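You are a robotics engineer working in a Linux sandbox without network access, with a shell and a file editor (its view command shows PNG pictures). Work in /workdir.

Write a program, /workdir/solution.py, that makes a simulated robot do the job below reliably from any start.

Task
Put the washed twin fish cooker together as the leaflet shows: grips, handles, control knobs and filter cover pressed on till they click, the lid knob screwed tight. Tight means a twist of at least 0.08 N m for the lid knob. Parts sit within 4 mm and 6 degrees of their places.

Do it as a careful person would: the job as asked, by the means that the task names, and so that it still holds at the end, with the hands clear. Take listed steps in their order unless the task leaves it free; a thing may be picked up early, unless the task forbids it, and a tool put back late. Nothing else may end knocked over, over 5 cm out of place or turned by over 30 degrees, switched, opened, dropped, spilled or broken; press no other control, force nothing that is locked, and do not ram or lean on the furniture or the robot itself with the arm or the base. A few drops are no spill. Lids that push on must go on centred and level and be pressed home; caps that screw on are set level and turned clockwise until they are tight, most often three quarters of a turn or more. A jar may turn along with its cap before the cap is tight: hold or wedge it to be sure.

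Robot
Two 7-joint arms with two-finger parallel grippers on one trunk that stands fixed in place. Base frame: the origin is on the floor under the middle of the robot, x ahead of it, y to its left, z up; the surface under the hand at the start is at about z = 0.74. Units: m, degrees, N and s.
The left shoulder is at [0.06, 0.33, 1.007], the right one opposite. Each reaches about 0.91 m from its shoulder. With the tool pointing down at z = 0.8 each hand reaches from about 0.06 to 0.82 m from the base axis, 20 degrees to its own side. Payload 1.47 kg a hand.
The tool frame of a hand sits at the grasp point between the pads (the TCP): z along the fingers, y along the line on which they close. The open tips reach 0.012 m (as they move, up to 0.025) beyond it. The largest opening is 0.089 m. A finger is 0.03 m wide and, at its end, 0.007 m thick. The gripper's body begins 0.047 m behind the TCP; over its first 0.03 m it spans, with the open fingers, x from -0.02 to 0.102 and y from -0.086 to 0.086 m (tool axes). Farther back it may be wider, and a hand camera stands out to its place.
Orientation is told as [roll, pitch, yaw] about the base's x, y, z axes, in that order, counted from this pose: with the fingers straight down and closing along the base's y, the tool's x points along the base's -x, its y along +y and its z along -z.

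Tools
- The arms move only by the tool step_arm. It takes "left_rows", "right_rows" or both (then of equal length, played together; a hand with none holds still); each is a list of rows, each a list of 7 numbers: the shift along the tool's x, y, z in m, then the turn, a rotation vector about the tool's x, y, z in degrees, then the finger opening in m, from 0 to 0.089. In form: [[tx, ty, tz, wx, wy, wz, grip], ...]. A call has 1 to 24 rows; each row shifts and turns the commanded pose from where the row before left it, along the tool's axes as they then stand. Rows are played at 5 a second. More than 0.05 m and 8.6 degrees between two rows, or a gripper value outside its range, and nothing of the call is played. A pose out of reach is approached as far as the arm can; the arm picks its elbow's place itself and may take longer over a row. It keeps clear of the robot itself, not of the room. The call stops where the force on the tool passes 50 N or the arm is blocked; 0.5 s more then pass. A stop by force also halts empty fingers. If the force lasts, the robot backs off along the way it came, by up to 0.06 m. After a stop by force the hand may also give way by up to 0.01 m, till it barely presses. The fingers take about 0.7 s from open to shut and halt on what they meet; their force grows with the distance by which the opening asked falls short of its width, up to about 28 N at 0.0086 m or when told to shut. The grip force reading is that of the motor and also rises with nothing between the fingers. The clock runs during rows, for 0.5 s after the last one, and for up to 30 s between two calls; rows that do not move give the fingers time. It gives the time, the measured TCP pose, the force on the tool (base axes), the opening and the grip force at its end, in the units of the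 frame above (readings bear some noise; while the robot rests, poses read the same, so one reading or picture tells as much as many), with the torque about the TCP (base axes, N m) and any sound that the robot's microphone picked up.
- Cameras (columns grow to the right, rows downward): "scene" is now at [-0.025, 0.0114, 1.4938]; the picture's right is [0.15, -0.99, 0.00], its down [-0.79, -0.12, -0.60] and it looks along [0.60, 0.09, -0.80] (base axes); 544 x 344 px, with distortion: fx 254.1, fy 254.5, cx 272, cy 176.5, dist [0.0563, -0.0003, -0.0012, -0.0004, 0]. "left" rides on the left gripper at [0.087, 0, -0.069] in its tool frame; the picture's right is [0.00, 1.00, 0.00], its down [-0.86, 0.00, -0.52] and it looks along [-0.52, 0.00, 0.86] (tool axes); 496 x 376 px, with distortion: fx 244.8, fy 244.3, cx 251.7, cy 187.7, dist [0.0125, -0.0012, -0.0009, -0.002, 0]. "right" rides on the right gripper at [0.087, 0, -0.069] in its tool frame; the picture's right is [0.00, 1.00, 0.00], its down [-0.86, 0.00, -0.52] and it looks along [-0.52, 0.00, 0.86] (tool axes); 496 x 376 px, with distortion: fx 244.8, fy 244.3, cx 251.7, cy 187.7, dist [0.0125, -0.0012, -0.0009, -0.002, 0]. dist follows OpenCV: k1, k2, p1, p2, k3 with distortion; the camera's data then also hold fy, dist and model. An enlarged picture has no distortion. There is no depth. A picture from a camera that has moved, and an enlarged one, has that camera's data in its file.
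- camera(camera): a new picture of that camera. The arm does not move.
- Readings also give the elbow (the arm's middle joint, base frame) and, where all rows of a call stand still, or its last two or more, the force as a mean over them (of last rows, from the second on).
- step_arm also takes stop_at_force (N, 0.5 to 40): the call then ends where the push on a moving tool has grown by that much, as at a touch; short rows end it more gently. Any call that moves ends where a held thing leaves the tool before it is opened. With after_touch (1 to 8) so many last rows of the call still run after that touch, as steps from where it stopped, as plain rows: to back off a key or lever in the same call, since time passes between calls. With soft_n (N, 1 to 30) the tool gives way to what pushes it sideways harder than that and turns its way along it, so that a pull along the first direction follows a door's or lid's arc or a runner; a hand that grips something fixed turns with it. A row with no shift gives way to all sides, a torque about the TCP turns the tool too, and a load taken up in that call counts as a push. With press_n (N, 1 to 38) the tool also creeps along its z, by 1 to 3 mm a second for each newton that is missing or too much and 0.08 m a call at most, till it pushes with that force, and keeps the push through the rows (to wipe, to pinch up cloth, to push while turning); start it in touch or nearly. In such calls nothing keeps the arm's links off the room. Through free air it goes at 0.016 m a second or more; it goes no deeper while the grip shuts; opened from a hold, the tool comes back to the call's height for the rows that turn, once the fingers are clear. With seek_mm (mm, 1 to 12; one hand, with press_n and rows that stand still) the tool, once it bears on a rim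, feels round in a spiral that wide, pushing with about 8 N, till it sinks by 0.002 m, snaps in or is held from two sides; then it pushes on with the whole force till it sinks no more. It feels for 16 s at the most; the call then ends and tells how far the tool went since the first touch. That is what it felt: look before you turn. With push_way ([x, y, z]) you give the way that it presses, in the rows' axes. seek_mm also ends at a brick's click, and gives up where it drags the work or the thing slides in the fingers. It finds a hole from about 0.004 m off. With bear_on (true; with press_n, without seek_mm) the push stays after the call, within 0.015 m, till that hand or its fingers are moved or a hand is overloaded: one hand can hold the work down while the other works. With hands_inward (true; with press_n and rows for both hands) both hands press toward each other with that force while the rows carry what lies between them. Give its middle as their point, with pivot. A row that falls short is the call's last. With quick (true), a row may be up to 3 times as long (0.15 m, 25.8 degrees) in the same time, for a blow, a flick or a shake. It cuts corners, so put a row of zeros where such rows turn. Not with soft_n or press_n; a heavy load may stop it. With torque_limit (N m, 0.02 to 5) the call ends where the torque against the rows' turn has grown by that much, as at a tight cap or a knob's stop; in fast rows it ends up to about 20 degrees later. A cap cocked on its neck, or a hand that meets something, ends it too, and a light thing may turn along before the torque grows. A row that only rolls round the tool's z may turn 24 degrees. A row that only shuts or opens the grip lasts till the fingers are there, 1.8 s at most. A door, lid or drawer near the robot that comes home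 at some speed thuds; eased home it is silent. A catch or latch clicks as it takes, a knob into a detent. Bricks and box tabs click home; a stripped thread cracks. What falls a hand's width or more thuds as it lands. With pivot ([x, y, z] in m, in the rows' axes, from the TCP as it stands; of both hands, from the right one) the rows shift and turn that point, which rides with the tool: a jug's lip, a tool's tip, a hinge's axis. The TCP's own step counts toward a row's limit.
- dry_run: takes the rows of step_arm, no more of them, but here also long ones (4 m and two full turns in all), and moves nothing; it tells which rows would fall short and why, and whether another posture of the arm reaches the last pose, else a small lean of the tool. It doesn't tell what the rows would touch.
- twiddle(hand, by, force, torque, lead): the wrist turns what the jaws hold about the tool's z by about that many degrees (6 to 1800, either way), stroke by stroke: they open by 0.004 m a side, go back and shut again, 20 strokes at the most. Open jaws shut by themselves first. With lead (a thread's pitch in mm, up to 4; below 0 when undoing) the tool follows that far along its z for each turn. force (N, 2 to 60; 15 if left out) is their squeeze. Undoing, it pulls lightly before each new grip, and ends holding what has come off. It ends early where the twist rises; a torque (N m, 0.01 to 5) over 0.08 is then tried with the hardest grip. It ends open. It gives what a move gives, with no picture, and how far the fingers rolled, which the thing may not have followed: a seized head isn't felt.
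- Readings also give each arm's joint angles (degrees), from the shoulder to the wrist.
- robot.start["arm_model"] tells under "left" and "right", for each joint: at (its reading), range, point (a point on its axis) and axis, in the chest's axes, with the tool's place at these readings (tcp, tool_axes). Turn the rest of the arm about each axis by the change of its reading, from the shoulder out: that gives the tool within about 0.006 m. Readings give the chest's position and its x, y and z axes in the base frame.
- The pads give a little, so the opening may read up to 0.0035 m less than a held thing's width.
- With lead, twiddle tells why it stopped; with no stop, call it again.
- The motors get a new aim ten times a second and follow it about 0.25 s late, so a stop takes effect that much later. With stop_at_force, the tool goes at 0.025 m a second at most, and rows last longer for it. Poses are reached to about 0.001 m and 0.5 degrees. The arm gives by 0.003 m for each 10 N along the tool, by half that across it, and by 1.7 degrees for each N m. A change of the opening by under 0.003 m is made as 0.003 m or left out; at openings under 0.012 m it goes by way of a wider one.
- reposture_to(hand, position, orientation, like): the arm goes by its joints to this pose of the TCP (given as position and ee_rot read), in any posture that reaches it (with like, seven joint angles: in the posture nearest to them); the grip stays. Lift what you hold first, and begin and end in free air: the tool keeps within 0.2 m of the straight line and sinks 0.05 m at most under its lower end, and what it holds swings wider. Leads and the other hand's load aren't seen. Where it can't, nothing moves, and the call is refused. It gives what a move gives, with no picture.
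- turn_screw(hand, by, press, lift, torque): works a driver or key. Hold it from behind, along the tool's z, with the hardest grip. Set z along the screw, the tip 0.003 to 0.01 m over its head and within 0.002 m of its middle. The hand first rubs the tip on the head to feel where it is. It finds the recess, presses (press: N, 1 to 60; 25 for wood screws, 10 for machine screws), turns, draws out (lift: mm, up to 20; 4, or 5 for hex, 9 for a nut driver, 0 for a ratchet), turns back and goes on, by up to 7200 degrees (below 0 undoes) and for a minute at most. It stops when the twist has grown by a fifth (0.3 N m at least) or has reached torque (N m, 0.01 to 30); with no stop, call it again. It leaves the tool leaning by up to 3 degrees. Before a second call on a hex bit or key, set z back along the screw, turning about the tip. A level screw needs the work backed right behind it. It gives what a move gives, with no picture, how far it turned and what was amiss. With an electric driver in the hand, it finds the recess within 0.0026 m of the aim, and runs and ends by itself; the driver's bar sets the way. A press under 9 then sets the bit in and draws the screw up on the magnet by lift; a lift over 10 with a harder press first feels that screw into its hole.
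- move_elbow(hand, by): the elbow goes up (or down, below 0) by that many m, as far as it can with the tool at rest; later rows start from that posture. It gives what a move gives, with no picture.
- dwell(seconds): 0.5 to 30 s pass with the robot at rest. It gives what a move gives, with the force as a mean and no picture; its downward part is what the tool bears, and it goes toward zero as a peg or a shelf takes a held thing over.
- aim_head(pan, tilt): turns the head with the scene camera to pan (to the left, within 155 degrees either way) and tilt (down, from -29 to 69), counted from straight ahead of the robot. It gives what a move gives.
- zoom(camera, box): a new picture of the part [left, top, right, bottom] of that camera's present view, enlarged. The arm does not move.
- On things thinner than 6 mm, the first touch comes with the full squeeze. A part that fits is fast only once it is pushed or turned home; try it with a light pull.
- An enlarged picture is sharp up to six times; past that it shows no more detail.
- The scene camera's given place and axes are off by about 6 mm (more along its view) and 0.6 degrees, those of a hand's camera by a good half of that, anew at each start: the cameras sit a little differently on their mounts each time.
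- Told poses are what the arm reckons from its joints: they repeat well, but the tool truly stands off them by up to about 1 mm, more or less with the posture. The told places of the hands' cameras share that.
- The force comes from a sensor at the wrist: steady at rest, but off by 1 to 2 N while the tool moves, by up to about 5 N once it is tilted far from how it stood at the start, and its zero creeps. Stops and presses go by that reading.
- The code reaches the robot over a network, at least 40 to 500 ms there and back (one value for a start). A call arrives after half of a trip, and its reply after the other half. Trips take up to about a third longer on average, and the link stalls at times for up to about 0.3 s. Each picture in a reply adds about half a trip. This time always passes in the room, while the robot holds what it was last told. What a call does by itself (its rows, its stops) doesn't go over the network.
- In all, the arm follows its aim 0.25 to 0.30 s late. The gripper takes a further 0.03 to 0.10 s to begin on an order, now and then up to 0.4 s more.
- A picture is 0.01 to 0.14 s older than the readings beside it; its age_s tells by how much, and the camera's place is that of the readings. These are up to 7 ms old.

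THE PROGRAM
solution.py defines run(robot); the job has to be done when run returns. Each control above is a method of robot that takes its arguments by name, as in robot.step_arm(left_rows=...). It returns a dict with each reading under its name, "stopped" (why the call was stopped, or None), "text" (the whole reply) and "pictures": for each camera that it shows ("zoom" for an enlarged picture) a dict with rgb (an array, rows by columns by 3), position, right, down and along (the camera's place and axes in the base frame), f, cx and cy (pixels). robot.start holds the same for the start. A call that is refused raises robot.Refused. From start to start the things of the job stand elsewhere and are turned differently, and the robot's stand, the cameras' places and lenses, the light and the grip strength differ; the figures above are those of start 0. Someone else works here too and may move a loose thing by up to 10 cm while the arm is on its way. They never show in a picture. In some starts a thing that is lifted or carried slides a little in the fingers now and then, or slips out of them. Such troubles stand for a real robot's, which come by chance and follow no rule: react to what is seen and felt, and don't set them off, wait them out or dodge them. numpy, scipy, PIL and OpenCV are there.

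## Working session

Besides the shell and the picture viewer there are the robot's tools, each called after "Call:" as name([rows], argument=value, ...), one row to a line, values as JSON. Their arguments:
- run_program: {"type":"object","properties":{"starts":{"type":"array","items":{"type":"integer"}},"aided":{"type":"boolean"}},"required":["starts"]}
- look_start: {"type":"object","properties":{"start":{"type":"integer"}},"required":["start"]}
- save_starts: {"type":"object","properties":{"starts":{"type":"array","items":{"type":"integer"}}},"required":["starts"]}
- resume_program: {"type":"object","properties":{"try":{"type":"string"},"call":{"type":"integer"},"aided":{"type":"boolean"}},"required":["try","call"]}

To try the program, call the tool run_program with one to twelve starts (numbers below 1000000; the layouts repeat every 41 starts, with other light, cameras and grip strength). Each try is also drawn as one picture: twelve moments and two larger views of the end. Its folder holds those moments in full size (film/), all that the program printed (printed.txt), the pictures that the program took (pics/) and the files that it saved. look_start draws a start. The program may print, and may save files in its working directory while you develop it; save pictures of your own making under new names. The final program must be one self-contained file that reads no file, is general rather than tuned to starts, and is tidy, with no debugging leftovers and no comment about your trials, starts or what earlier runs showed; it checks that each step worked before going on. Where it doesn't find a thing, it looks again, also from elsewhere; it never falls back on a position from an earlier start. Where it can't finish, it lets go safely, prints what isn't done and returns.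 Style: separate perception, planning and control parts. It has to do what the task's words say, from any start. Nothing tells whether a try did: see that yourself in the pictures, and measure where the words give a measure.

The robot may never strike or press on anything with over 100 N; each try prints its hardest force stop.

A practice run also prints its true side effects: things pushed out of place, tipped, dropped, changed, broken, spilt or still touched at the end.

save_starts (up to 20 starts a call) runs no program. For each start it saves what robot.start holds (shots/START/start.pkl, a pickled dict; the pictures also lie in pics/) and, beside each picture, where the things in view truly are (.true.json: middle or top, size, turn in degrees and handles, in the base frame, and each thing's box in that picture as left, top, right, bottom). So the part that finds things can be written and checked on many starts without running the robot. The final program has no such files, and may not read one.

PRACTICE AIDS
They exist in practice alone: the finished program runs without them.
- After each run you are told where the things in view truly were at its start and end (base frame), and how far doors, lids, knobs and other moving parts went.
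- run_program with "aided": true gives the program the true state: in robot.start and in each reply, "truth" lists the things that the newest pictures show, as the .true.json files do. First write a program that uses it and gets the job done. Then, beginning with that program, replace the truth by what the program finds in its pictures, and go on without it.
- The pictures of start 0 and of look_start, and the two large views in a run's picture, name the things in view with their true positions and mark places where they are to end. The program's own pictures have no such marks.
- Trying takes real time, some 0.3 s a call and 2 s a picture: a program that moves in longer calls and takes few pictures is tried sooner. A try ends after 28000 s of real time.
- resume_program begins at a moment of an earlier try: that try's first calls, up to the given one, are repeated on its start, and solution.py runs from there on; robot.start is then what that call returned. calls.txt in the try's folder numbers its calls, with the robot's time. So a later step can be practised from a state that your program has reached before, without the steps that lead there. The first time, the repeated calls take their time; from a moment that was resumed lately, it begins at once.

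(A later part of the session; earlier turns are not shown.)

```bash
cd /workdir && cat src/e_search.py src/f_arm.py
```

```text
class Chart:
    """Views laid onto level planes over a patch of the room and averaged, for matching outlines seen from above."""

    def __init__(self, views, low, high, cell):
        self.views, self.low, self.cell = views, np.array(low, float), cell
        self.shape = tuple(fft.next_fast_len(int(n)) for n in (np.array(high) - low) / cell)
        self.features = [self._features(view) for view in views]
        self.spectra = {}

    def _features(self, view):
        """For each pixel the doubled heading of its edge and its colour classes, times its weight, and the weight."""
        cell = self.cell * view.f / (view.eye[2] - MAT_TOP)
        image = cv2.GaussianBlur(view.smooth, (0, 0), max(0.3 * cell - 0.5, 0.1))
        slopes = np.stack([cv2.Sobel(image, -1, *order) for order in ((1, 0), (0, 1))], -1) / 8
        energy = (slopes ** 2).sum(-1)
        level = unit(view.gradient(np.indices(view.size).T[:, :, None], slopes)[..., :2]) @ (1, 1j)
        edges = (level ** 2 * energy).mean(2) / (energy.mean(2) + max(0.7, 4 * np.median(energy)))
        weight = np.zeros(view.size[::-1], np.float32)
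        weight[3:-3, 3:-3] = 1
        for boxes, place in view.blockers:
            for pixels, depths in zip(*view.project(apply(place, corners(boxes)))):
                if depths.min() > 0.01:
                    cv2.fillConvexPoly(weight, cv2.convexHull(pixels.astype(np.int32)), 0)
        rays = unit(np.dstack([np.indices(view.size).T - view.centre, np.full_like(weight, view.f)]))
        weight = cv2.erode(weight, np.ones((7, 7))) * np.maximum(-rays @ view.pose[2, :3], 0) ** 3
        layers = np.dstack([2.5 * edges.real, 2.5 * edges.imag, colour_classes(view.rgb, view.white), np.ones_like(weight)])
        return cv2.GaussianBlur((layers * weight[..., None]).astype(np.float32), (0, 0), 0.8 * cell)

    def level(self, z):
        """The mean features on the plane at that height: edges first, then the colour classes."""
        total = 0
        for view, features in zip(self.views, self.features):
            to_room = np.array([[0, self.cell, self.low[0]], [self.cell, 0, self.low[1]], [0, 0, z]])
            to_room[:, 2] -= view.eye
            warp = view.pinhole @ view.pose[:3, :3].T @ to_room
            total = total + cv2.warpPerspective(features, warp, self.shape[::-1], flags=cv2.INTER_LINEAR | cv2.WARP_INVERSE_MAP)
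        mean = total[..., :-1] / (total[..., -1:] + 0.1)
        return [mean[..., 0] + 1j * mean[..., 1], *mean[..., 2:].transpose(2, 0, 1)]

    def matches(self, kind, rest, floor):
        """The poses of a kind of thing that lies in a given way at a given height, the likeliest first."""
        points, weights, layers = template(kind.shape, rest)
        heights = MAT_TOP + np.round((points[:, 2] + floor - MAT_TOP) / (8 * MM)) * 8 * MM
        radius = np.linalg.norm(points[:, :2], axis=1).max()
        span = kind.yaws or (0, kind.period if abs(rest[2, 2]) > 0.99 else 360)
        yaws = np.arange(*span, min(np.degrees(1.7 * self.cell / radius), 12))
        best, best_yaw = np.full(self.shape, -np.inf), np.zeros(self.shape)
        for yaw in yaws:
            spin = np.exp(1j * np.radians(yaw))
            cells = points[:, :2] @ (1, 1j) * spin / self.cell
            cells = np.round([cells.real, cells.imag]).astype(int) % np.array(self.shape)[:, None]
            spectrum = 0
            for z, layer in set(zip(heights, layers)):
                chosen = (heights == z) & (layers == layer)
                stamp = np.zeros(self.shape, np.complex64)
                np.add.at(stamp, tuple(cells[:, chosen]), weights[chosen] * (1 if layer else spin ** 2))
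                if (z, layer) not in self.spectra:
                    self.spectra[z, layer] = fft.fft2(self.level(z)[layer])
                spectrum = spectrum + self.spectra[z, layer] * fft.fft2(stamp).conj()
            score = fft.ifft2(spectrum).real
            best_yaw[score > best], best = yaw, np.maximum(best, score)
        peaks = np.argwhere(best == cv2.dilate(best, np.ones((7, 7))))
        peaks = peaks[np.argsort(-best[tuple(peaks.T)])[:60]]
        return [flat(*(self.low + peak * self.cell), floor, best_yaw[tuple(peak)]) @ rest for peak in peaks]


def resting(kind, angle):
    """The pose of a thing that lies turned about its x axis, with its lowest point at height 0."""
    rotation = turn((1, 0, 0), angle)
    return pose(-UP * (corners(kind.shape.boxes) @ rotation[2]).min(), rotation)


def template(shape, rest):
    """The edge points and spots that show from above, their weights and their layers in a chart."""
    points, weights = [], []
    for eye in itertools.product((-0.08, 0.08), (-0.08, 0.08), (0.6,)):
        rows, local = showing_edges(shape, apply(inverse(rest), eye))[:2]
        points.append(apply(rest, local))
        weights.append(-((rows[:, 3:6] @ rest[:2, :3].T @ (1, 1j)) ** 2))
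    points, weights = np.vstack(points), np.concatenate(weights)
    bands = np.round(points[:, 2] / 0.015).astype(int)
    keep = np.bincount(bands - bands.min(), np.abs(weights))[bands - bands.min()] > 0.015 * np.abs(weights).sum()
    points, weights = points[keep], weights[keep] / np.abs(weights[keep]).sum()
    spots = np.full(len(shape.spots), 0.5 / max(len(shape.spots), 1))
    return (np.vstack([points, apply(rest, shape.spots)]), np.r_[weights, spots],
            np.r_[np.zeros(len(points), int), 1 + shape.colours])


def best_views(thing, views, count):
    """The views that show the thing largest, one for each place of a camera."""
    def size(view):
        return view.shows(thing.corners).mean() * view.f / np.linalg.norm(thing.middle - view.eye)
    chosen = []
    for view in sorted(views, key=size, reverse=True):
        if len(chosen) < count and size(view) > 0 and all(np.linalg.norm(view.eye - v.eye) > 0.01 for v in chosen):
            chosen.append(view)
    return chosen


def turn_to_pointer(knob, views, things):
    """Turns a knob's pose to the line on its top."""
    angles = np.arange(0, 360, 2)
    sines, cosines = np.sin(np.radians(angles)), np.cos(np.radians(angles))
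    local = np.array([np.c_[r * sines, -r * cosines, np.full(len(angles), 17.2)] for r in range(5, 12)])
    points, total = apply(knob.pose, local * MM), np.zeros(len(angles))
    for view in views:
        colours = view.sample(view.smooth, view.project(points)[0])
        sides = [np.roll(colours, steps, 1) - colours for steps in (-11, 11)]
        ridge = np.sqrt(np.maximum(sides[0] * sides[1], 0)).mean(2)
        shown = view.shows(points.reshape(-1, 3), [thing for thing in things if thing is not knob])
        total += np.median(ridge * shown.reshape(ridge.shape), 0)
    total = sum(np.roll(total, steps) for steps in range(-3, 4))
    knob.pose = knob.pose @ flat(0, 0, 0, angles[total.argmax()])


class Scene:
    """What is known about the room: the parts, and the fixtures that are to be left alone."""

    SURE = 0.3

    def __init__(self):
        self.parts, self.fixtures = [], []

    def all(self, kind):
        return [thing for thing in self.parts + self.fixtures if thing.kind is kind]

    def on_table(self, points, margin=0.0):
        table = self.all(TABLE)[0]
        return (np.abs(apply(inverse(table.pose), points)[..., :2]) < table.boxes[0, 1, :2] - margin).all(-1)

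    def floors(self, places, boxes):
        """The height of what lies under the boxes in each of the poses, and whether it is even."""
        outline = rectangle(*np.c_[boxes[:, 0].min(0) - 3 * MM, boxes[:, 1].max(0) + 3 * MM][:2].ravel())
        rim = np.vstack([np.linspace(a, b, 6) for a, b in zip(outline, np.roll(outline, 1, 0))])
        points = np.array([apply(place, np.c_[rim, np.zeros(len(rim))]) for place in places])
        on_mat = np.zeros(points.shape[:2], bool)
        for mat in self.all(WIDE_MAT) + self.all(NARROW_MAT):
            on_mat |= (np.abs(apply(inverse(mat.pose), points)[..., :2]) < mat.boxes[0, 1, :2]).all(-1)
        return np.where(on_mat.any(1), MAT_TOP, TABLE_TOP), on_mat.any(1) == on_mat.all(1)

    def vacant(self, thing):
        """Whether a thing that seems to be seen is over the table, and not where another is known to be."""
        if thing.kind is TABLE:
            return True
        peers = self.all(thing.kind) if thing.kind.fixed else self.parts
        bodies = [(other.boxes, other.pose) for other in peers + self.all(LEAFLET)]
        core = (*thing.middle[:2], thing.corners[:, 2].min()) + np.outer((2 * MM, 7 * MM), UP)
        return self.on_table(thing.middle) and not (bodies and Space(bodies).distance(core).min() < 0)

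    def score(self, thing, support, views):
        return support * (0.3 + 0.7 * colour_match(thing, views, self.parts))

    def sight(self, kind, chart, views, rests=None, floors=None):
        """The best match for a kind of thing that isn't known yet, and its score."""
        best, size = (None, 0.0), np.ptp(kind.shape.boxes[..., :2])
        for angle, floor in itertools.product(rests or kind.rests, floors or [kind.floor]):
            guesses = (Thing(kind, place) for place in chart.matches(kind, resting(kind, angle), floor))
            for thing in itertools.islice(filter(self.vacant, guesses), 4):
                close = best_views(thing, views, 4)
                if kind.fixed:
                    support = fit({thing: doubt(15, 0.3, 0.05, 3)}, close, self.parts, (14, 12, 9, 6, 4, 3))
                else:
                    support = fit({thing: doubt(6, 6, np.degrees(0.008 / size), 8)}, close, self.parts, (8, *WIDE[:-1]))
                score = self.score(thing, support[thing], close)
                if score > best[1] and self.vacant(thing):
                    best = thing, score
        return best

    def find(self, kinds, views, low, high, cell):
        """Looks in the views for those things of the kinds that aren't known yet."""
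        chart = Chart([view for view in views if view.whole], low, high, cell)
        for kind in kinds:
            for _ in range(kind.count - len(self.all(kind))):
                thing, score = self.sight(kind, chart, views)
                if score > (0.1 if kind.fixed else self.SURE):
                    (self.fixtures if kind.fixed else self.parts).append(thing)

    def measure(self, thing, views, reaches=WIDE):
        """Refines the pose of a loose thing. Returns how well it matches the views."""
        size = np.ptp(thing.boxes[..., :2])
        support = fit({thing: doubt(4, 3, np.degrees(0.005 / size), 6)}, views, self.parts, reaches)
        upright = levelled(thing.pose)
        bottom = apply(upright, corners(thing.boxes))[..., 2].min()
        (floor,), (even,) = self.floors([upright], thing.boxes)
        if not even and bottom < TABLE_TOP + 3 * MM:
            floor = TABLE_TOP
        if abs(bottom - floor) < 4 * MM and gap(upright, thing.pose)[1] < (12 if even else np.degrees(0.003 / size)):
            thing.pose = raised(upright, floor - bottom)
            support = fit({thing: doubt(3, 0.3, 0.1, 5)}, views, self.parts, NARROW)
        if thing.kind.pointer and thing.pose[2, 2] > 0.5:
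            turn_to_pointer(thing, views, self.parts)
            support = fit({thing: doubt(1, 0.3, 0.1, 3)}, views, self.parts, NARROW)
        return self.score(thing, support[thing], views)

    def refind(self, thing, views, radius):
        """Measures a thing, and looks around it in case that it has been moved. Returns how well it matches."""
        score, everything = self.measure(thing, views), self.parts
        riders = [part for part in self.parts if part.borne_by([thing])]
        size = np.ptp(thing.boxes[..., :2])
        chart = Chart([view for view in views if view.whole], thing.middle[:2] - radius - size,
                      thing.middle[:2] + radius + size, 3 * MM if size + radius > 0.2 else 2 * MM)
        self.parts = [part for part in everything if part not in riders]
        rival, rival_score = self.sight(merged(thing, riders) if len(riders) > 1 else thing.kind, chart, views)
        self.parts = everything
        if rival_score > max(score + 0.1, self.SURE):
            thing.pose = rival.pose
            score = self.measure(thing, views)
        return score

    def gauge(self, views, base, part=None, part_doubt=None, reaches=WIDE):
        """Refines the poses of the cooker, of a base in it and of a part at it. Returns the share found of each."""
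        mine = {part: part_doubt} if part else {}
        support = fit({base.root: doubt(4, 0.2, 0.05, 2)} | mine, views, self.parts, reaches)
        if base.base:
            apart = fit({base.root: doubt(1, 0.2, 0.05, 0.5), base: doubt(3, 0.5, 0.5, 2)} | mine, views, self.parts, WIDE[2:])
            support = apart | {base.root: support[base.root]}
        return support


# ======================================================================================
# Planning: postures, routes and grasps
# ======================================================================================


class Setback(Exception):
    """Something did not go as planned."""


def signed_angle(a, b, axis):
    return np.degrees(np.arctan2(dot(np.cross(a, b), axis), dot(a, b)))[..., 0]


class Arm:
    """The kinematics of one arm, taken from the robot's own description.

    The swivels are how far its elbow may be swung to the left from straight up, the best first.
    """

    BALL = 0.057

    def __init__(self, start, side, swivels):
        self.swivels = swivels
        description = start["arm_model"][side]
        chest = pose(start["chest position"], np.array(start["chest axes"]).T)
        self.limits = np.array(description["range"], float) + (8, -8)
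        self.limits[3] += (-8, 0)
        points = apply(chest, description["point"])
        axes = unit(np.array(description["axis"]) @ chest[:3, :3].T)
        undo = np.eye(4)
        for i, reading in enumerate(description["at"]):
            points[i], axes[i] = apply(undo, points[i]), undo[:3, :3] @ axes[i]
            undo = about(points[i], turn(axes[i], -reading)) @ undo
        self.points, self.axes, self.shoulder = points, axes, points[0]
        self.twists = np.zeros((7, 4, 4))
        self.twists[:, :3, :3], self.twists[:, :3, 3] = np.cross(np.eye(3), axes[:, None]), np.cross(points, axes)
        self.stretched = undo @ chest @ pose(description["tcp"], np.array(description["tool_axes"]).T)
        self.sense = np.sign(axes[:, 1] + axes[:, 2])
        self.upper, self.fore = (points[3] - points[0])[::2], (points[4] - points[3])[::2]
        self.hand = (self.stretched[:3, 3] - points[4])[::2]
        inward = -np.sign(self.shoulder[1])
        halts = [self.facing_out(self.shoulder + (ahead, inward * aside, 0.12), 25)
                 for ahead, aside in ((0.42, 0.1), (0.38, 0.28), (0.55, 0.2))]
        self.vias = [np.array([0, 0, 0, 100, 0, 70, 0]), *self.solve(halts)[0]]

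    def links(self, joints):
        """How each link is moved from the stretched posture, for rows of joint angles."""
        angles = np.radians(np.atleast_2d(joints))[..., None, None]
        moves = np.eye(4) + np.sin(angles) * self.twists + (1 - np.cos(angles)) * (self.twists @ self.twists)
        for i in range(1, 7):
            moves[:, i] = moves[:, i - 1] @ moves[:, i]
        return moves

    def tools(self, joints):
        return self.links(joints)[:, 6] @ self.stretched

    def balls(self, joints):
        """The middles of balls that cover the elbow, the forearm and the wrist."""
        elbow, wrist, across = self.points[3], self.points[4], self.axes[3]
        marks = [(3, elbow + share * (wrist - elbow) + side * width * across)
                 for share, width in ((0, 0.08), (0, 0), (0.25, 0.04), (0.5, 0.01)) for side in (-1, 1)]
        marks += [(4, wrist + side * 0.05 * across - back * UP) for side in (-1, 1) for back in (0, 0.08)]
        marks += [(5, self.points[6] - 0.07 * UP)]
        moves = self.links(joints)
        return np.stack([moves[:, link, :3] @ np.r_[point, 1] for link, point in marks], 1)

    def allows(self, joints):
        return ((joints > self.limits[:, 0]) & (joints < self.limits[:, 1])).all(-1)

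    def track(self, joints, tools):
        """The postures that the arm passes through when rows take it along the poses: it moves its joints least."""
        result = []
        for goal in tools:
            for _ in range(2):
                moves = self.links(joints)[0]
                tool = moves[6] @ self.stretched
                axes = (moves[:, :3, :3] @ self.axes[..., None])[..., 0]
                points = (moves[:, :3, :3] @ self.points[..., None])[..., 0] + moves[:, :3, 3]
                jacobian = np.c_[np.cross(axes, tool[:3, 3] - points), axes].T
                step = jacobian.T @ np.linalg.solve(jacobian @ jacobian.T + 1e-5 * np.eye(6), difference(goal, tool))
                joints = joints + np.degrees(step)
            result.append(joints)
        return np.array(result)

    def solve(self, tools, swivel=None):
        """The postures for tool poses, and the reach that is left to spare in each."""
        swivel = np.radians(self.swivels[0] if swivel is None else swivel)
        tools = np.reshape(tools, (-1, 4, 4))
        forward = tools[:, :3, 2]
        heel = tools[:, :3, 3] - self.hand[1] * forward
        upper, fore = np.linalg.norm(self.upper), np.linalg.norm(self.fore)
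        pitch_axis = unit(np.cross(heel - self.shoulder, forward))
        for _ in range(8):
            wrists = heel - self.hand[0] * np.cross(pitch_axis, forward)
            span = np.linalg.norm(wrists - self.shoulder, axis=1, keepdims=True)
            line = (wrists - self.shoulder) / span
            level = unit(np.cross(UP, line))
            lift = np.cos(swivel) * np.cross(line, level) + np.sin(swivel) * level
            hinge = np.cross(lift, line)
            cosine = np.clip((upper ** 2 + span ** 2 - fore ** 2) / (2 * upper * span), -1, 1)
            elbows = self.shoulder + upper * (cosine * line + np.sqrt(1 - cosine ** 2) * lift)
            upper_axis = self._roll_axis(unit(elbows - self.shoulder), hinge, self.upper)
            fore_axis = self._roll_axis(unit(wrists - elbows), hinge, self.fore)
            pitch_axis = unit(np.cross(fore_axis, forward) + 0.15 * pitch_axis)
        shoulder_axis = unit(np.cross(UP, upper_axis) + 1e-6 * hinge)
        shoulder_axis *= np.sign(dot(shoulder_axis, hinge))
        joints = np.stack([signed_angle(np.array([0, 1.0, 0]), shoulder_axis, UP),
                           signed_angle(UP, upper_axis, shoulder_axis),
                           signed_angle(shoulder_axis, hinge, upper_axis),
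                           signed_angle(upper_axis, fore_axis, hinge),
                           signed_angle(hinge, pitch_axis, fore_axis),
                           signed_angle(fore_axis, forward, pitch_axis),
                           signed_angle(pitch_axis, -tools[:, :3, 1], forward)], 1)
        return joints * self.sense, upper + fore - span[:, 0]

    @staticmethod
    def _roll_axis(direction, hinge, link):
        """The roll axis of a link whose far joint is set off to the side."""
        side, length = unit(link)
        return length * direction - side * np.cross(hinge, direction)

    def facing_out(self, position, lean=0.0, spin=0.0):
        """The tool leaning outward at a position. Without spin its camera is on the far side."""
        rotation = turn(UP, heading(position - self.shoulder)) @ turn((0, 1, 0), -lean) @ turn(UP, 180 - spin)
        return pose(position, rotation) @ DOWN

    def arc(self, start, goal):
        """Poses round the shoulder from start to goal, with the wrist turned the way that its range allows."""
        ends = []
        for tool in (start, goal):
            out = tool[:3, 3] - self.shoulder
            relative = inverse(self.facing_out(tool[:3, 3])) @ tool
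            spin = heading((relative[0, 0] + relative[1, 1], relative[1, 0] - relative[0, 1]))
            tilt = Rotation.from_matrix(turn(UP, -spin) @ relative[:3, :3]).as_rotvec()
            ends.append(np.r_[heading(out), spin, np.hypot(*out[:2]), out[2], tilt])
        change = np.abs(ends[1] - ends[0])
        count = int(max(change[0] / 2, change[1] / 6, change[2:4].max() / 0.02, change[4:].max() / 0.1)) + 1
        return np.array([self.facing_out(self.shoulder + turn(UP, azimuth) @ (radius, 0, height), 0, spin)
                         @ nudged(np.eye(4), np.r_[0, 0, 0, tilt])
                         for azimuth, spin, radius, height, *tilt in np.linspace(*ends, count + 1)[1:]])

    def within_reach(self, tools, pivot, spare):
        """The poses kept off the shoulder, and leant outward about a point in the tool's frame as far as needed."""
        tools = np.reshape(tools, (-1, 4, 4)).copy()
        out = (tools[:, :3, 3] - self.shoulder) * (1, 1, 0)
        nearest = np.interp(tools[:, 2, 3] - self.shoulder[2], (-0.13, 0.0), (0.15, 0.30))
        tools[:, :3, 3] += unit(out) * np.maximum(nearest - np.linalg.norm(out, axis=1), 0)[:, None]
        leans = np.arange(0, 61, 4.0)
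        for i in np.flatnonzero(self.solve(tools)[1] < spare):
            def leant(angle):
                return about(apply(tools[i], pivot), turn(np.cross(out[i], UP), angle)) @ tools[i]
            slacks = np.maximum.accumulate(self.solve([leant(angle) for angle in leans])[1])
            tools[i] = leant(np.interp(spare, slacks, leans))
        return tools
```

```bash
cd /workdir && cat src/g_plan.py
```

```text
@dataclass
class Leg:
    """A stretch of a route: tool poses and postures, gone through by rows or in a swing of the joints."""
    tools: np.ndarray
    joints: np.ndarray
    swing: bool = False


class Router:
    """Finds routes for a hand with a given opening and load, which is (boxes, pose in the tool's frame)."""

    MARGIN, TIGHT, ELBOW_MARGIN = 0.014, 0.002, 0.012
    SWING_HEIGHT, CEILING = 1.02, 1.16

    def __init__(self, arm, space, opening, load=None):
        self.arm, self.space, self.boxes, self.load = arm, space, gripper_boxes(opening), load
        self.pivot = apply(load[1], corners(load[0])).mean((0, 1)) if load else np.zeros(3)

    def clearance(self, tools, enough):
        result = self.space.clearance(tools, self.boxes, enough)
        return np.minimum(result, self.space.clearance(tools @ self.load[1], self.load[0], enough)) if self.load else result

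    def elbow_room(self, joints):
        return self.space.distance(self.arm.balls(joints)).min(1) - Arm.BALL

    def _passable(self, joints, start):
        """Whether the arm keeps its limits and its distance, or at least gets no nearer to anything than it is."""
        room = min(self.ELBOW_MARGIN, self.elbow_room(start)[0] - 2 * MM)
        return (self.arm.allows(joints) | ~self.arm.allows(start)).all() and self.elbow_room(joints).min() >= room

    def _glide(self, joints, tools, margin):
        if self.clearance(tools, max(margin, 0) + MM).min() < margin:
            return None
        postures = self.arm.track(joints, tools)
        arrives = gap(self.arm.tools(postures[-1])[0], tools[-1])[0] < 3 * MM
        return Leg(tools, postures) if arrives and self._passable(postures, joints) else None

    def _chain(self, joints, stretches):
        legs = []
        for tools, margin in stretches:
            leg = self._glide(legs[-1].joints[-1] if legs else joints, tools, margin)
            if leg is None:
                return None
            legs.append(leg)
        return legs

    def _margin_at(self, tool):
        return min(self.clearance(tool, self.MARGIN)[0] - 0.5 * MM, self.TIGHT)

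    def reachable(self, tools, *ends):
        spare = min(0.012, *self.arm.solve(np.array(ends))[1]) - 1e-4
        return self.arm.within_reach(tools, self.pivot, spare)

    def straight(self, joints, start, goal):
        tools = np.array([*self.reachable(between(start, goal), start, goal)[:-1], goal])
        return self._chain(joints, [(tools, min(self._margin_at(start), self._margin_at(goal)))])

    def _lift(self, start, goal, height, inset=0.0):
        """The tops over start and goal, and the stretches up from the one and down to the other.

        An inset moves the tops toward the robot's middle, away from the wall.
        """
        tops, ways = [], []
        for end in (start, goal):
            rise = max(height - end[2, 3], 0)
            knee = raised(end, min(rise, 0.07))
            tops.append(shifted(raised(end, rise), (0, -np.sign(end[1, 3]) * inset * (rise > 0.1), 0)))
            ways.append(np.array([end, *self.reachable([*between(end, knee), *between(knee, tops[-1])], start, goal)]))
        return tops, (ways[0][1:], self._margin_at(start)), (ways[1][::-1], self._margin_at(goal))

    def by_rows(self, joints, start, goal):
        """Up, across as low as it is safe, and down."""
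        for height in np.arange(min(max(start[2, 3] + 0.02, goal[2, 3]), self.CEILING - MM), self.CEILING, 0.015):
            tops, up, down = self._lift(start, goal, height)
            across = self.reachable(self.arm.arc(*tops), start, goal)
            if self.clearance(across, self.MARGIN).min() >= self.MARGIN:
                return self._chain(joints, [up, (across, self.TIGHT), down])
        return None

    def _swing(self, start, goal):
        joints = np.linspace(start, goal, int(np.abs(goal - start).max() / 4) + 2)
        tools = self.arm.tools(joints)
        gaps = self.clearance(tools, 2 * self.MARGIN)
        clear = gaps.min() >= max(min(gaps[0], gaps[-1]) - 3 * MM, self.TIGHT) and self._passable(joints, start)
        return Leg(tools, joints, True) if clear else None

    def by_swing(self, joints, start, goal):
        """Up, over by the joints, which sets the posture anew, and down."""
        for rise, inset in ((0, 0), (0, 0.12), (0.07, 0)):
            _, up, down = self._lift(start, goal, self.SWING_HEIGHT + rise, inset)
            first = self._chain(joints, [up])
            if first is None:
                continue
            risen = first[0].joints[-1]
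            for swivel in self.arm.swivels:
                posture = self.arm.solve(down[0][0], swivel)[0][0]
                last = self.arm.allows(posture) and self._chain(posture, [down])
                if not last:
                    continue
                vias = [np.r_[via[:6], (risen[6] + posture[6]) / 2] for via in self.arm.vias]
                for stops in [[risen, posture]] + [[risen, via, posture] for via in vias]:
                    swings = [self._swing(a, b) for a, b in itertools.pairwise(stops)]
                    if all(swings):
                        swings[-1].tools[-1] = down[0][0]
                        return first + swings + last
        return None

    def route(self, joints, start, goal):
        """The legs from start to goal, or None. The last leg comes down from above the goal."""
        distance, angle = gap(start, goal)
        sideways = np.linalg.norm((start - goal)[:2, 3])
        ways = [self.by_rows, self.by_swing] if self.load or distance < 0.1 else [self.by_swing, self.by_rows]
        if angle < 45 and sideways < 0.01 + 0.8 * abs(start[2, 3] - goal[2, 3]) and sideways < 0.08:
            ways.insert(0, self.straight)
        return next(filter(None, (way(joints, start, goal) for way in ways)), None)


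@dataclass(eq=False)
class Grasp:
    """The tool's pose in a thing's frame. Askew pads don't lie flat on its faces."""
    hold: np.ndarray
    width: float
    cost: float
    pinch: Pinch
    askew: bool


@functools.cache
def grasps_of(kind):
    """All the ways to take a kind of thing by its pinches."""
    result, itself = [], Space([(kind.shape.boxes, np.eye(4))])
    for pinch in kind.pinches:
        frame = flat(*np.array(pinch.centre) * MM, pinch.yaw) @ pose(rotation=turn((1, 0, 0), pinch.slant))
        xs, zs = np.meshgrid(np.linspace(-0.45, 0.45, 7) * pinch.length, np.linspace(-0.48, 0.48, 20) * pinch.height)
        pitches = (0,) if pinch.slant else (-5, 5, *range(-180, 180, 10))
        for roll in (0,) if pinch.slant or pinch.length < 10 else (0, -12, 12):
            width = (pinch.width + pinch.height * np.sin(np.radians(abs(roll)))) * MM
            found = []
            for pitch, flip in itertools.product(pitches, (0, 180)):
                sine, cosine = np.sin(np.radians(pitch)), np.cos(np.radians(pitch))
                aside, ahead = xs * cosine - zs * sine, -xs * sine - zs * cosine
                tool = frame @ pose(rotation=turn((0, 1, 0), pitch) @ turn((1, 0, 0), roll) @ turn(UP, flip)) @ DOWN
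                for bite in [7] if pinch.slant else np.arange(-12, max(ahead.max() + 2, 7), 2):
                    covered = ((np.abs(aside) < 15) & (ahead < bite)).mean()
                    if covered > 0.25:
                        cost = 3 * (1 - covered) + 1.5 * bool(roll) + 0.02 * np.linalg.norm(
                            np.subtract(pinch.centre, kind.pinches[0].centre)[:2]) * (not pinch.slant)
                        found.append(Grasp(tool @ pose((0, 0, bite * MM - tip_reach(width))), width, cost, pinch, bool(roll)))
            gaps = itself.clearance([grasp.hold for grasp in found], gripper_boxes(width + 4 * MM), 2 * MM)
            result += [grasp for grasp, room in zip(found, gaps) if room > 1.2 * MM or pinch.slant]
    return result


def rolled_holds(grasp):
    """The holds that the tool passes through as it rolls a slanted pinch upright about the flange's edge."""
    edge = np.array([0, np.sign(grasp.pinch.centre[1]) * 103, 98]) * MM
    return np.array([about(edge, turn((1, 0, 0), -angle)) @ grasp.hold for angle in np.linspace(0, grasp.pinch.slant, 6)])


@dataclass
class Transfer:
    """A plan to take a thing with a hand and to set it down in a place, or to pass it to the other hand."""
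    hand: object
    grasp: Grasp
    opening: float
    place: np.ndarray
    final: bool = False
    taken_by: Grasp = None


class Planner:
    """Chooses hands, grasps and places from what is known of the scene."""

    HOVER = 0.045

    def __init__(self, scene, hands):
        self.scene, self.hands = scene, hands

    def other(self, hand):
        return self.hands[self.hands[0] is hand]

    def bodies(self, hand, without=None, parked=True):
        """What is in a hand's way, with the other arm parked or as it is."""
        result = [(thing.boxes, thing.pose) for thing in self.scene.parts + self.scene.fixtures
                  if not thing.borne_by([without])]
        result += [(np.array([[(-0.06, -0.06, -0.4), (0.06, 0.06, 0.07)]]), pose(each.arm.shoulder)) for each in self.hands]
        other = self.other(hand)
        joints = other.arm.solve(other.home)[0] if parked else other.joints
        balls = other.arm.balls(joints)[0]
        return result + [(np.stack([balls - 0.05, balls + 0.05], 1), np.eye(4)),
                         (gripper_boxes(other.width), other.home if parked else other.pose)]

    def router(self, hand):
        load = hand.load and (hand.load.boxes, hand.load.offset)
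        return Router(hand.arm, Space(self.bodies(hand, hand.load, False)), hand.width, load)

    def rate(self, hand, thing, place, grasps, rise=0.01, holds=None):
        """What each grasp costs with the thing in a place (inf if it won't do), and the best opening for it."""
        tools = place @ np.reshape([grasp.hold for grasp in grasps] if holds is None else holds, (-1, 4, 4))
        costs, openings = np.full(len(grasps), np.inf), np.zeros(len(grasps))
        tilts = np.degrees(np.arccos(np.clip(-tools[:, 2, 2], -1, 1)))
        usable = np.flatnonzero(tilts < 76)
        if not len(usable):
            return costs, openings
        lifted = tools[usable].copy()
        lifted[:, 2, 3] += rise
        joints, slacks = hand.arm.solve(lifted)
        costs[usable] = np.where(hand.arm.allows(joints) & (slacks > 3 * MM), (tilts[usable] / 30) ** 2
                                 + ramp(slacks, 0.02, 0) + 1.5 * ramp(np.abs(joints[:, 6]), 120, 167), np.inf)
        bodies = self.bodies(hand, thing)
        around, with_thing = Space(bodies), Space(bodies + [(thing.boxes, place)])
        widths = np.array([grasp.width for grasp in grasps])
        for width in set(widths):
            group = np.flatnonzero(np.isfinite(costs) & (widths == width))
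            if len(group):
                shut = around.clearance(tools[group], gripper_boxes(width), 3 * MM)
                costs[group] += np.where(shut > 1.2 * MM, ramp(shut, 3 * MM, 0) * 2, np.inf)
            group = group[np.isfinite(costs[group])]
            if len(group):
                choices = np.unique(np.minimum(width + np.array([5, 8, 13, 22]) * MM, WIDEST))
                way_in = tools[group, None] @ np.array([pose((0, 0, -back)) for back in (0, 0.02, self.HOVER)])
                gaps = np.array([with_thing.clearance(way_in, gripper_boxes(opening), 6 * MM).reshape(-1, 3).min(1)
                                 for opening in choices])
                best = (np.minimum(gaps, 3 * MM) + 0.3 * gaps + 0.01 * choices[:, None]).argmax(0)
                room, openings[group] = gaps[best, np.arange(len(group))], choices[best]
                costs[group] += np.where(room > 1.2 * MM, ramp(room, 3 * MM, 0) * 2
                                         + ramp(openings[group] - width, 13 * MM, 3 * MM), np.inf)
        usable = np.flatnonzero(np.isfinite(costs))
        if len(usable):
            room = around.distance(hand.arm.balls(hand.arm.solve(tools[usable])[0])).min(1) - Arm.BALL
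            costs[usable] += np.where(room > Router.ELBOW_MARGIN, ramp(room, 0.04, 0), np.inf)
        return costs, openings

    def picks(self, hand, thing, grasps):
        """The grasps that can take the thing where it lies, as (cost, grasp, opening), the best first."""
        costs, openings = self.rate(hand, thing, thing.pose, grasps)
        costs = costs + [grasp.cost + thing.failures(grasp) for grasp in grasps]
        return [(costs[i], grasps[i], openings[i]) for i in np.argsort(costs) if np.isfinite(costs[i])]

    def seatings(self, thing, step, seat):
        """The ways in which the assembling hand can set the thing on its seat, as (cost, grasp, place)."""
        grasps = [grasp for grasp in grasps_of(thing.kind) if not grasp.askew
                  and (step.joint == RESTS or grasp.pinch.centre == thing.kind.pinches[0].centre)
                  and (step.joint != SCREWS or grasp.hold[2, 2] < -0.999)]
        holds = [rolled_holds(grasp)[-1] if grasp.pinch.slant else grasp.hold for grasp in grasps]
        hand, result = self.hands[0], []
        for yaw in np.arange(0, 360, max(thing.kind.period, 60)):
            place = raised(seat, step.drop * MM) @ flat(0, 0, 0, yaw)
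            costs = self.rate(hand, thing, place, grasps, step.hover, holds)[0]
            if thing.kind is POT:
                costs += self.rate(hand, thing, raised(place, step.hover), grasps, 0.07)[0] / 4
            result += [(cost, grasp, place) for cost, grasp in zip(costs, grasps) if np.isfinite(cost)]
        return sorted(result, key=lambda way: way[0] + way[1].cost)

    def can_carry(self, hand, thing, grasp, place):
        """Whether there are routes to the thing and, with it, on to the place."""
        space, start = Space(self.bodies(hand, thing)), thing.pose @ grasp.hold
        router = Router(hand.arm, space, grasp.width, (thing.boxes, inverse(grasp.hold)))
        if thing.base is hand:
            return router.route(hand.joints, start, place @ grasp.hold)
        hover = start @ pose((0, 0, -self.HOVER))
        legs = Router(hand.arm, Space(self.bodies(hand)), min(grasp.width + 0.022, WIDEST)).route(
            hand.arm.solve(hand.home)[0][0], hand.home, hover)
        return legs and router.route(hand.arm.track(legs[-1].joints[-1], between(hover, start))[-1], start, place @ grasp.hold)

    def direct(self, thing, step, seatings, choosy):
        """A transfer by the assembling hand from where the thing lies to its seat. A choosy one shuns awkward grasps."""
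        hand, limit = self.hands[0], 1.5 * seatings[0][0] + seatings[0][1].cost + (3 if choosy else np.inf)
        picks = {grasp: (cost, opening) for cost, grasp, opening in self.picks(hand, thing, list({way[1]: 0 for way in seatings}))}
        ways = [(picks[grasp][0] + 1.5 * cost, grasp, place) for cost, grasp, place in seatings if grasp in picks]
        for cost, grasp, place in sorted(ways, key=lambda way: way[0])[:12]:
            if cost < limit and self.can_carry(hand, thing, grasp, raised(place, step.hover)):
                return Transfer(hand, grasp, picks[grasp][1], place, final=True)
        return None

    def spots(self, hand, thing, rest):
        """Free places on the table within the reach of this hand and the assembling one, the best first."""
        reaches = [self.hands[0].arm.shoulder[:2], hand.arm.shoulder[:2]]
        grid = [point for point in itertools.product(np.arange(0.2, 0.76, 0.025), np.arange(-0.4, 0.9, 0.025))
                if all(0.26 < np.linalg.norm(point - shoulder) < 0.7 for shoulder in reaches)]
        places = np.array([flat(x, y, MAT_TOP, 0) for x, y in grid])[:, None] @ np.array(
            [flat(0, 0, 0, yaw) for yaw in range(0, 360, 30)])
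        points = apply(rest, corners(thing.boxes).reshape(-1, 3))
        places, outline = places.reshape(-1, 4, 4), np.array([[points.min(0), points.max(0)]])
        standing = Space([(other.boxes, other.pose) for other in self.scene.parts + self.scene.fixtures
                          if not other.borne_by([thing]) and other.corners[:, 2].max() > MAT_TOP + 4 * MM])
        room = standing.clearance(places, outline, 0.05)
        feet = corners(outline)[0] @ places[:, :3, :3].transpose(0, 2, 1) + places[:, None, :3, 3]
        free = (room > 0.012) & self.scene.on_table(feet, 0.015).all(1)
        places, room = places[free], room[free]
        if not len(places):
            return places
        places[:, 2, 3], even = self.scene.floors(places, outline + 0.01 * np.array([[-1], [1]]))
        places = places @ rest
        costs = (3 * np.linalg.norm(places[:, :2, 3] - thing.middle[:2], axis=1) + 2 * ramp(room, 0.05, 0.01)
                 + ~even * 0.15 / np.ptp(outline[..., :2]) - 0.08 * (places[:, :3, :3] * thing.pose[:3, :3]).sum((1, 2))
                 + sum(2 * ramp(np.linalg.norm(places[:, :2, 3] - shoulder, axis=1), 0.58, 0.7) for shoulder in reaches))
        return places[np.argsort(costs)]

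    def staging(self, hand, thing, picks, rest, onward, leads_on=lambda: True):
        """A transfer that lays the thing down in the given rest where the assembling hand has an onward grasp."""
        picks = [pick for pick in picks if (rest @ pick[1].hold)[2, 2] < -0.3][:80]
        grasps, tries = [pick[1] for pick in picks], 0
        for place in self.spots(hand, thing, rest)[:500] if picks else ():
            costs = self.rate(hand, thing, place, grasps)[0] + [pick[0] for pick in picks]
            if not np.isfinite(costs.min()) or self.rate(self.hands[0], thing, place, onward)[0].min() > 2.5:
                continue
            _, grasp, opening = picks[costs.argmin()]
            if self.can_carry(hand, thing, grasp, raised(place, 0.02)):
                with thing.supposed_at(place):
                    if leads_on():
                        return Transfer(hand, grasp, opening, place)
            tries += 1
            if tries > 25:
                break
        return None

    def standing(self, hand, thing, picks, step, seatings):
        """A transfer that stands the thing upright where the assembling hand can take it to its seat."""
        return self.staging(hand, thing, picks, np.eye(4), list({way[1]: 0 for way in seatings})[:30],
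                            lambda: self.direct(thing, step, seatings, True))

    def shifting(self, hand, thing, picks):
        """A transfer that lays a toppled thing where it can be taken from its top."""
        rest = pose(-UP * (corners(thing.boxes) @ thing.pose[2, :3]).min(), thing.pose[:3, :3])
        onward = [grasp for grasp in grasps_of(thing.kind) if grasp.hold[2, 2] < -0.75 and (rest @ grasp.hold)[2, 2] < -0.7]
        return self.staging(hand, thing, picks, rest, onward) if onward and tilt_of(rest) > 30 else None

    def passing(self, giver, thing, picks):
        """A transfer that holds an overturned thing out to the other hand, which takes it from its top."""
        taker = self.other(giver)
        takes = sorted((grasp for grasp in grasps_of(thing.kind) if grasp.hold[2, 2] < -0.98 and not grasp.askew),
                       key=lambda grasp: grasp.cost + 40 * grasp.hold[2, 2])
        across = unit(taker.arm.shoulder - giver.arm.shoulder)
        meeting = (giver.arm.shoulder + taker.arm.shoulder) / 2 + (0.42, 0, 0.07)
        for _, grasp, opening in picks[:30]:
            giving = Space([(gripper_boxes(width), grasp.hold) for width in (grasp.width, grasp.width + 0.012)])
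            fitting = [take for take in takes if min(giving.clearance(take.hold, gripper_boxes(width), 4 * MM)[0]
                                                     for width in (take.width, take.width + 0.012)) > 3 * MM]
            for take, spin in itertools.product(fitting[:4], range(0, 360, 30)):
                line = unit(grasp.hold[:3, 2] - take.hold[:3, 2])
                rotation = turn(across, spin) @ Rotation.align_vectors([across], [line])[0].as_matrix()
                place = pose(meeting, rotation)
                if all(self.can_pose(hand, thing, place @ hold @ pose((0, 0, -back)))
                       for hand, hold in ((giver, grasp.hold), (taker, take.hold)) for back in (0, 0.1)):
                    if self.can_carry(giver, thing, grasp, place):
                        return Transfer(giver, grasp, opening, place, taken_by=take)
        return None

    def can_pose(self, hand, thing, tool):
        joints, slack = hand.arm.solve(tool)
        router = Router(hand.arm, Space(self.bodies(hand, thing)), WIDEST)
        return (slack[0] > 0.02 and hand.arm.allows(joints)[0] and abs(joints[0, 6]) < 130
                and router.clearance(tool, 0.03)[0] > 0.025 and router.elbow_room(joints)[0] > 0.025)

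    def transfer(self, thing, step, seat, choosy):
        """The next transfer that brings the thing to its seat, or nearer to it."""
        seatings = self.seatings(thing, step, seat)
        if not seatings:
            raise Setback(f"the seat of the {thing.kind.name} is out of reach")
        plan = self.direct(thing, step, seatings, choosy)
        if plan:
            return plan
        options = [(hand, picks) for hand in self.hands if (picks := self.picks(hand, thing, grasps_of(thing.kind)))]
        options.sort(key=lambda option: option[1][0][0])
        for hand, picks in options:
            plan = plan or self.standing(hand, thing, picks, step, seatings)
        plan = plan or self.direct(thing, step, seatings, False)
        for way, (hand, picks) in itertools.product((self.shifting, self.passing), options):
            plan = plan or way(hand, thing, picks)
        if plan is None:
            raise Setback(f"no hand can take the {thing.kind.name} where it lies")
        return plan
```

```bash
cd /workdir && cat src/h_control.py
```

```text
# ======================================================================================
# Control: moving, feeling and looking with the hands
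# ======================================================================================


@dataclass(frozen=True)
class Pace:
    """The longest shift and turn of one row."""
    shift: float
    turn: float


BRISK, STEADY, GENTLE, CREEP = Pace(0.04, 8.0), Pace(0.025, 6.0), Pace(0.01, 2.5), Pace(0.0025, 1.5)


class Link:
    """The robot, its newest readings and the count of the clicks that it has heard."""

    def __init__(self, robot):
        self.robot, self.readings, self.clicks = robot, robot.start, 0

    def call(self, tool, **arguments):
        self.readings = getattr(self.robot, tool)(**arguments)
        self.clicks += bool(re.search(r"heard.*(snap|click)", self.readings["text"]))
        return self.readings

    def picture(self, camera, box=None):
        if box is None:
            return self.robot.camera(camera=camera)["pictures"][camera]
        return self.robot.zoom(camera=camera, box=box)["pictures"]["zoom"]


def roll_pitch_yaw(rotation):
    yaw = heading(rotation[:, 0])
    pitch = heading((np.hypot(*rotation[:2, 0]), -rotation[2, 0]))
    rest = turn((0, 1, 0), -pitch) @ turn(UP, -yaw) @ rotation
    return [float(heading(rest[1:, 1])), float(pitch), float(yaw)]


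class Hand:
    """One arm with its gripper and camera. Its home is out of the other arm's way."""

    def __init__(self, link, side, swivels, home, lean):
        self.link, self.side = link, side
        self.arm = Arm(link.readings, side, swivels)
        self.home = self.arm.facing_out(self.arm.shoulder + home, lean)
        self.camera = Camera(link.readings["pictures"][side], self.pose)
        self.opening, self.load = WIDEST, None

    def read(self, name):
        return np.array(self.link.readings[f"{self.side}_{name}"])

    @property
    def pose(self):
        return pose(self.read("position"), Rotation.from_euler("xyz", self.read("ee_rot"), degrees=True).as_matrix()) @ DOWN

    @property
    def joints(self):
        return self.read("joint angles")

    @property
    def width(self):
        return float(np.clip(self.read("gripper_width"), 0, WIDEST))

    def play(self, steps, **options):
        """Plays steps along the tool's axes. Tells whether a touch that was asked for has ended them."""
        rows = [[*map(float, step), float(self.opening)] for step in steps]
        stopped = self.link.call("step_arm", **{f"{self.side}_rows": rows}, **options)["stopped"]
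        if stopped and "as was asked" not in stopped and "seek_mm" not in options:
            raise Setback(f"the {self.side} hand was {stopped}")
        return bool(stopped)

    def follow(self, path, pace, **options):
        """Moves through the poses, easing in and out. Tells whether it ended at a touch."""
        path = [self.pose, *path]
        steps = np.array([difference(b, a) for a, b in itertools.pairwise(path)])
        lengths = np.maximum(np.linalg.norm(steps[:, :3], axis=1) / pace.shift,
                             np.degrees(np.linalg.norm(steps[:, 3:], axis=1)) / pace.turn)
        marks = np.r_[0, np.cumsum(lengths + 1e-9)]
        for begin, end in itertools.pairwise(np.linspace(0, marks[-1], int(marks[-1] / 20) + 2)):
            count = int(np.ceil(end - begin))
            shares = np.r_[0.3, 0.7, np.ones(count - 2), 0.7, 0.3] if count > 2 else np.ones(count)
            places = np.interp(begin + (end - begin) * np.cumsum(shares) / shares.sum(), marks, np.arange(len(marks)))
            legs = np.minimum(places.astype(int), len(steps) - 1)
            poses = [self.pose] + [nudged(path[leg], steps[leg] * (place - leg)) for leg, place in zip(legs, places)]
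            moves = [difference(inverse(a) @ b, np.eye(4)) for a, b in itertools.pairwise(poses)]
            if self.play([np.r_[move[:3], np.degrees(move[3:])] for move in moves] + [np.zeros(6)], **options):
                return True
        return False

    def move(self, goal, pace=GENTLE, **options):
        """Goes straight to the pose and corrects what the readings show to be left. Tells whether it touched."""
        for _ in range(3):
            if alike(self.pose, goal, 0.4 * MM, 0.4):
                break
            if self.follow([goal], pace, **options):
                return True
        return False

    def swing(self, goal, posture):
        """Goes by the joints, in parts short enough for the tool to stay near the straight line."""
        halfway = (self.joints + posture) / 2
        middle, ends = self.arm.tools(halfway)[0], np.array([self.pose[:3, 3], goal[:3, 3]])
        divisible = np.abs(posture - self.joints).max() > 20
        if not divisible or (np.linalg.norm(middle[:3, 3] - ends.mean(0)) < 0.15 and middle[2, 3] > ends[:, 2].min() - 0.03):
            try:
                stopped = self.link.call("reposture_to", hand=self.side, position=goal[:3, 3].tolist(),
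                                         orientation=roll_pitch_yaw((goal @ DOWN)[:3, :3]), like=posture.tolist())["stopped"]
            except self.link.robot.Refused as refusal:
                if not divisible:
                    raise Setback(f"the {self.side} arm can't swing there: {refusal}") from refusal
            else:
                if stopped:
                    raise Setback(f"the {self.side} hand was {stopped}")
                return
        self.swing(middle, halfway)
        self.swing(goal, posture)

    def travel(self, legs):
        for leg in legs:
            if leg.swing:
                self.swing(leg.tools[-1], leg.joints[-1])
            elif not all(alike(self.pose, tool, MM, 1) for tool in leg.tools):
                self.follow(leg.tools, STEADY if self.load else BRISK)

    def grip(self, opening):
        self.opening = min(opening, WIDEST)
        if abs(self.width - self.opening) > 1.5 * MM:
            self.play([np.zeros(6)])

    def hold(self, thing):
        """Notes what the hand holds from now on, or that it holds nothing."""
        if self.load and self.load.base is self:
            self.load.attach(None)
        self.load = thing
        if thing:
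            thing.attach(self)

    def back_off(self, distance):
        self.move(self.pose @ pose((0, 0, -distance)), STEADY)

    def press(self, force, **options):
        """Pushes straight down with the force."""
        self.play([np.zeros(6)] * 4, press_n=force, push_way=(-self.pose[2, :3]).tolist(), **options)

    def twiddle(self, angle, torque, lead):
        """Turns what the jaws hold. Tells whether it has become tight."""
        reply = self.link.call("twiddle", hand=self.side, by=angle, force=15, torque=torque, lead=lead)
        self.opening = self.width
        return "rose to the torque" in reply["text"]

    def look(self, points=None):
        """A new view, enlarged to the points if any are given."""
        picture = self.link.picture(self.side, None if points is None else self.camera.box_around(points, self.pose))
        carrier = self.camera.carrier_of(picture)
        return View(picture, self.camera, carrier, [(gripper_boxes(self.width)[:9], carrier)])
```

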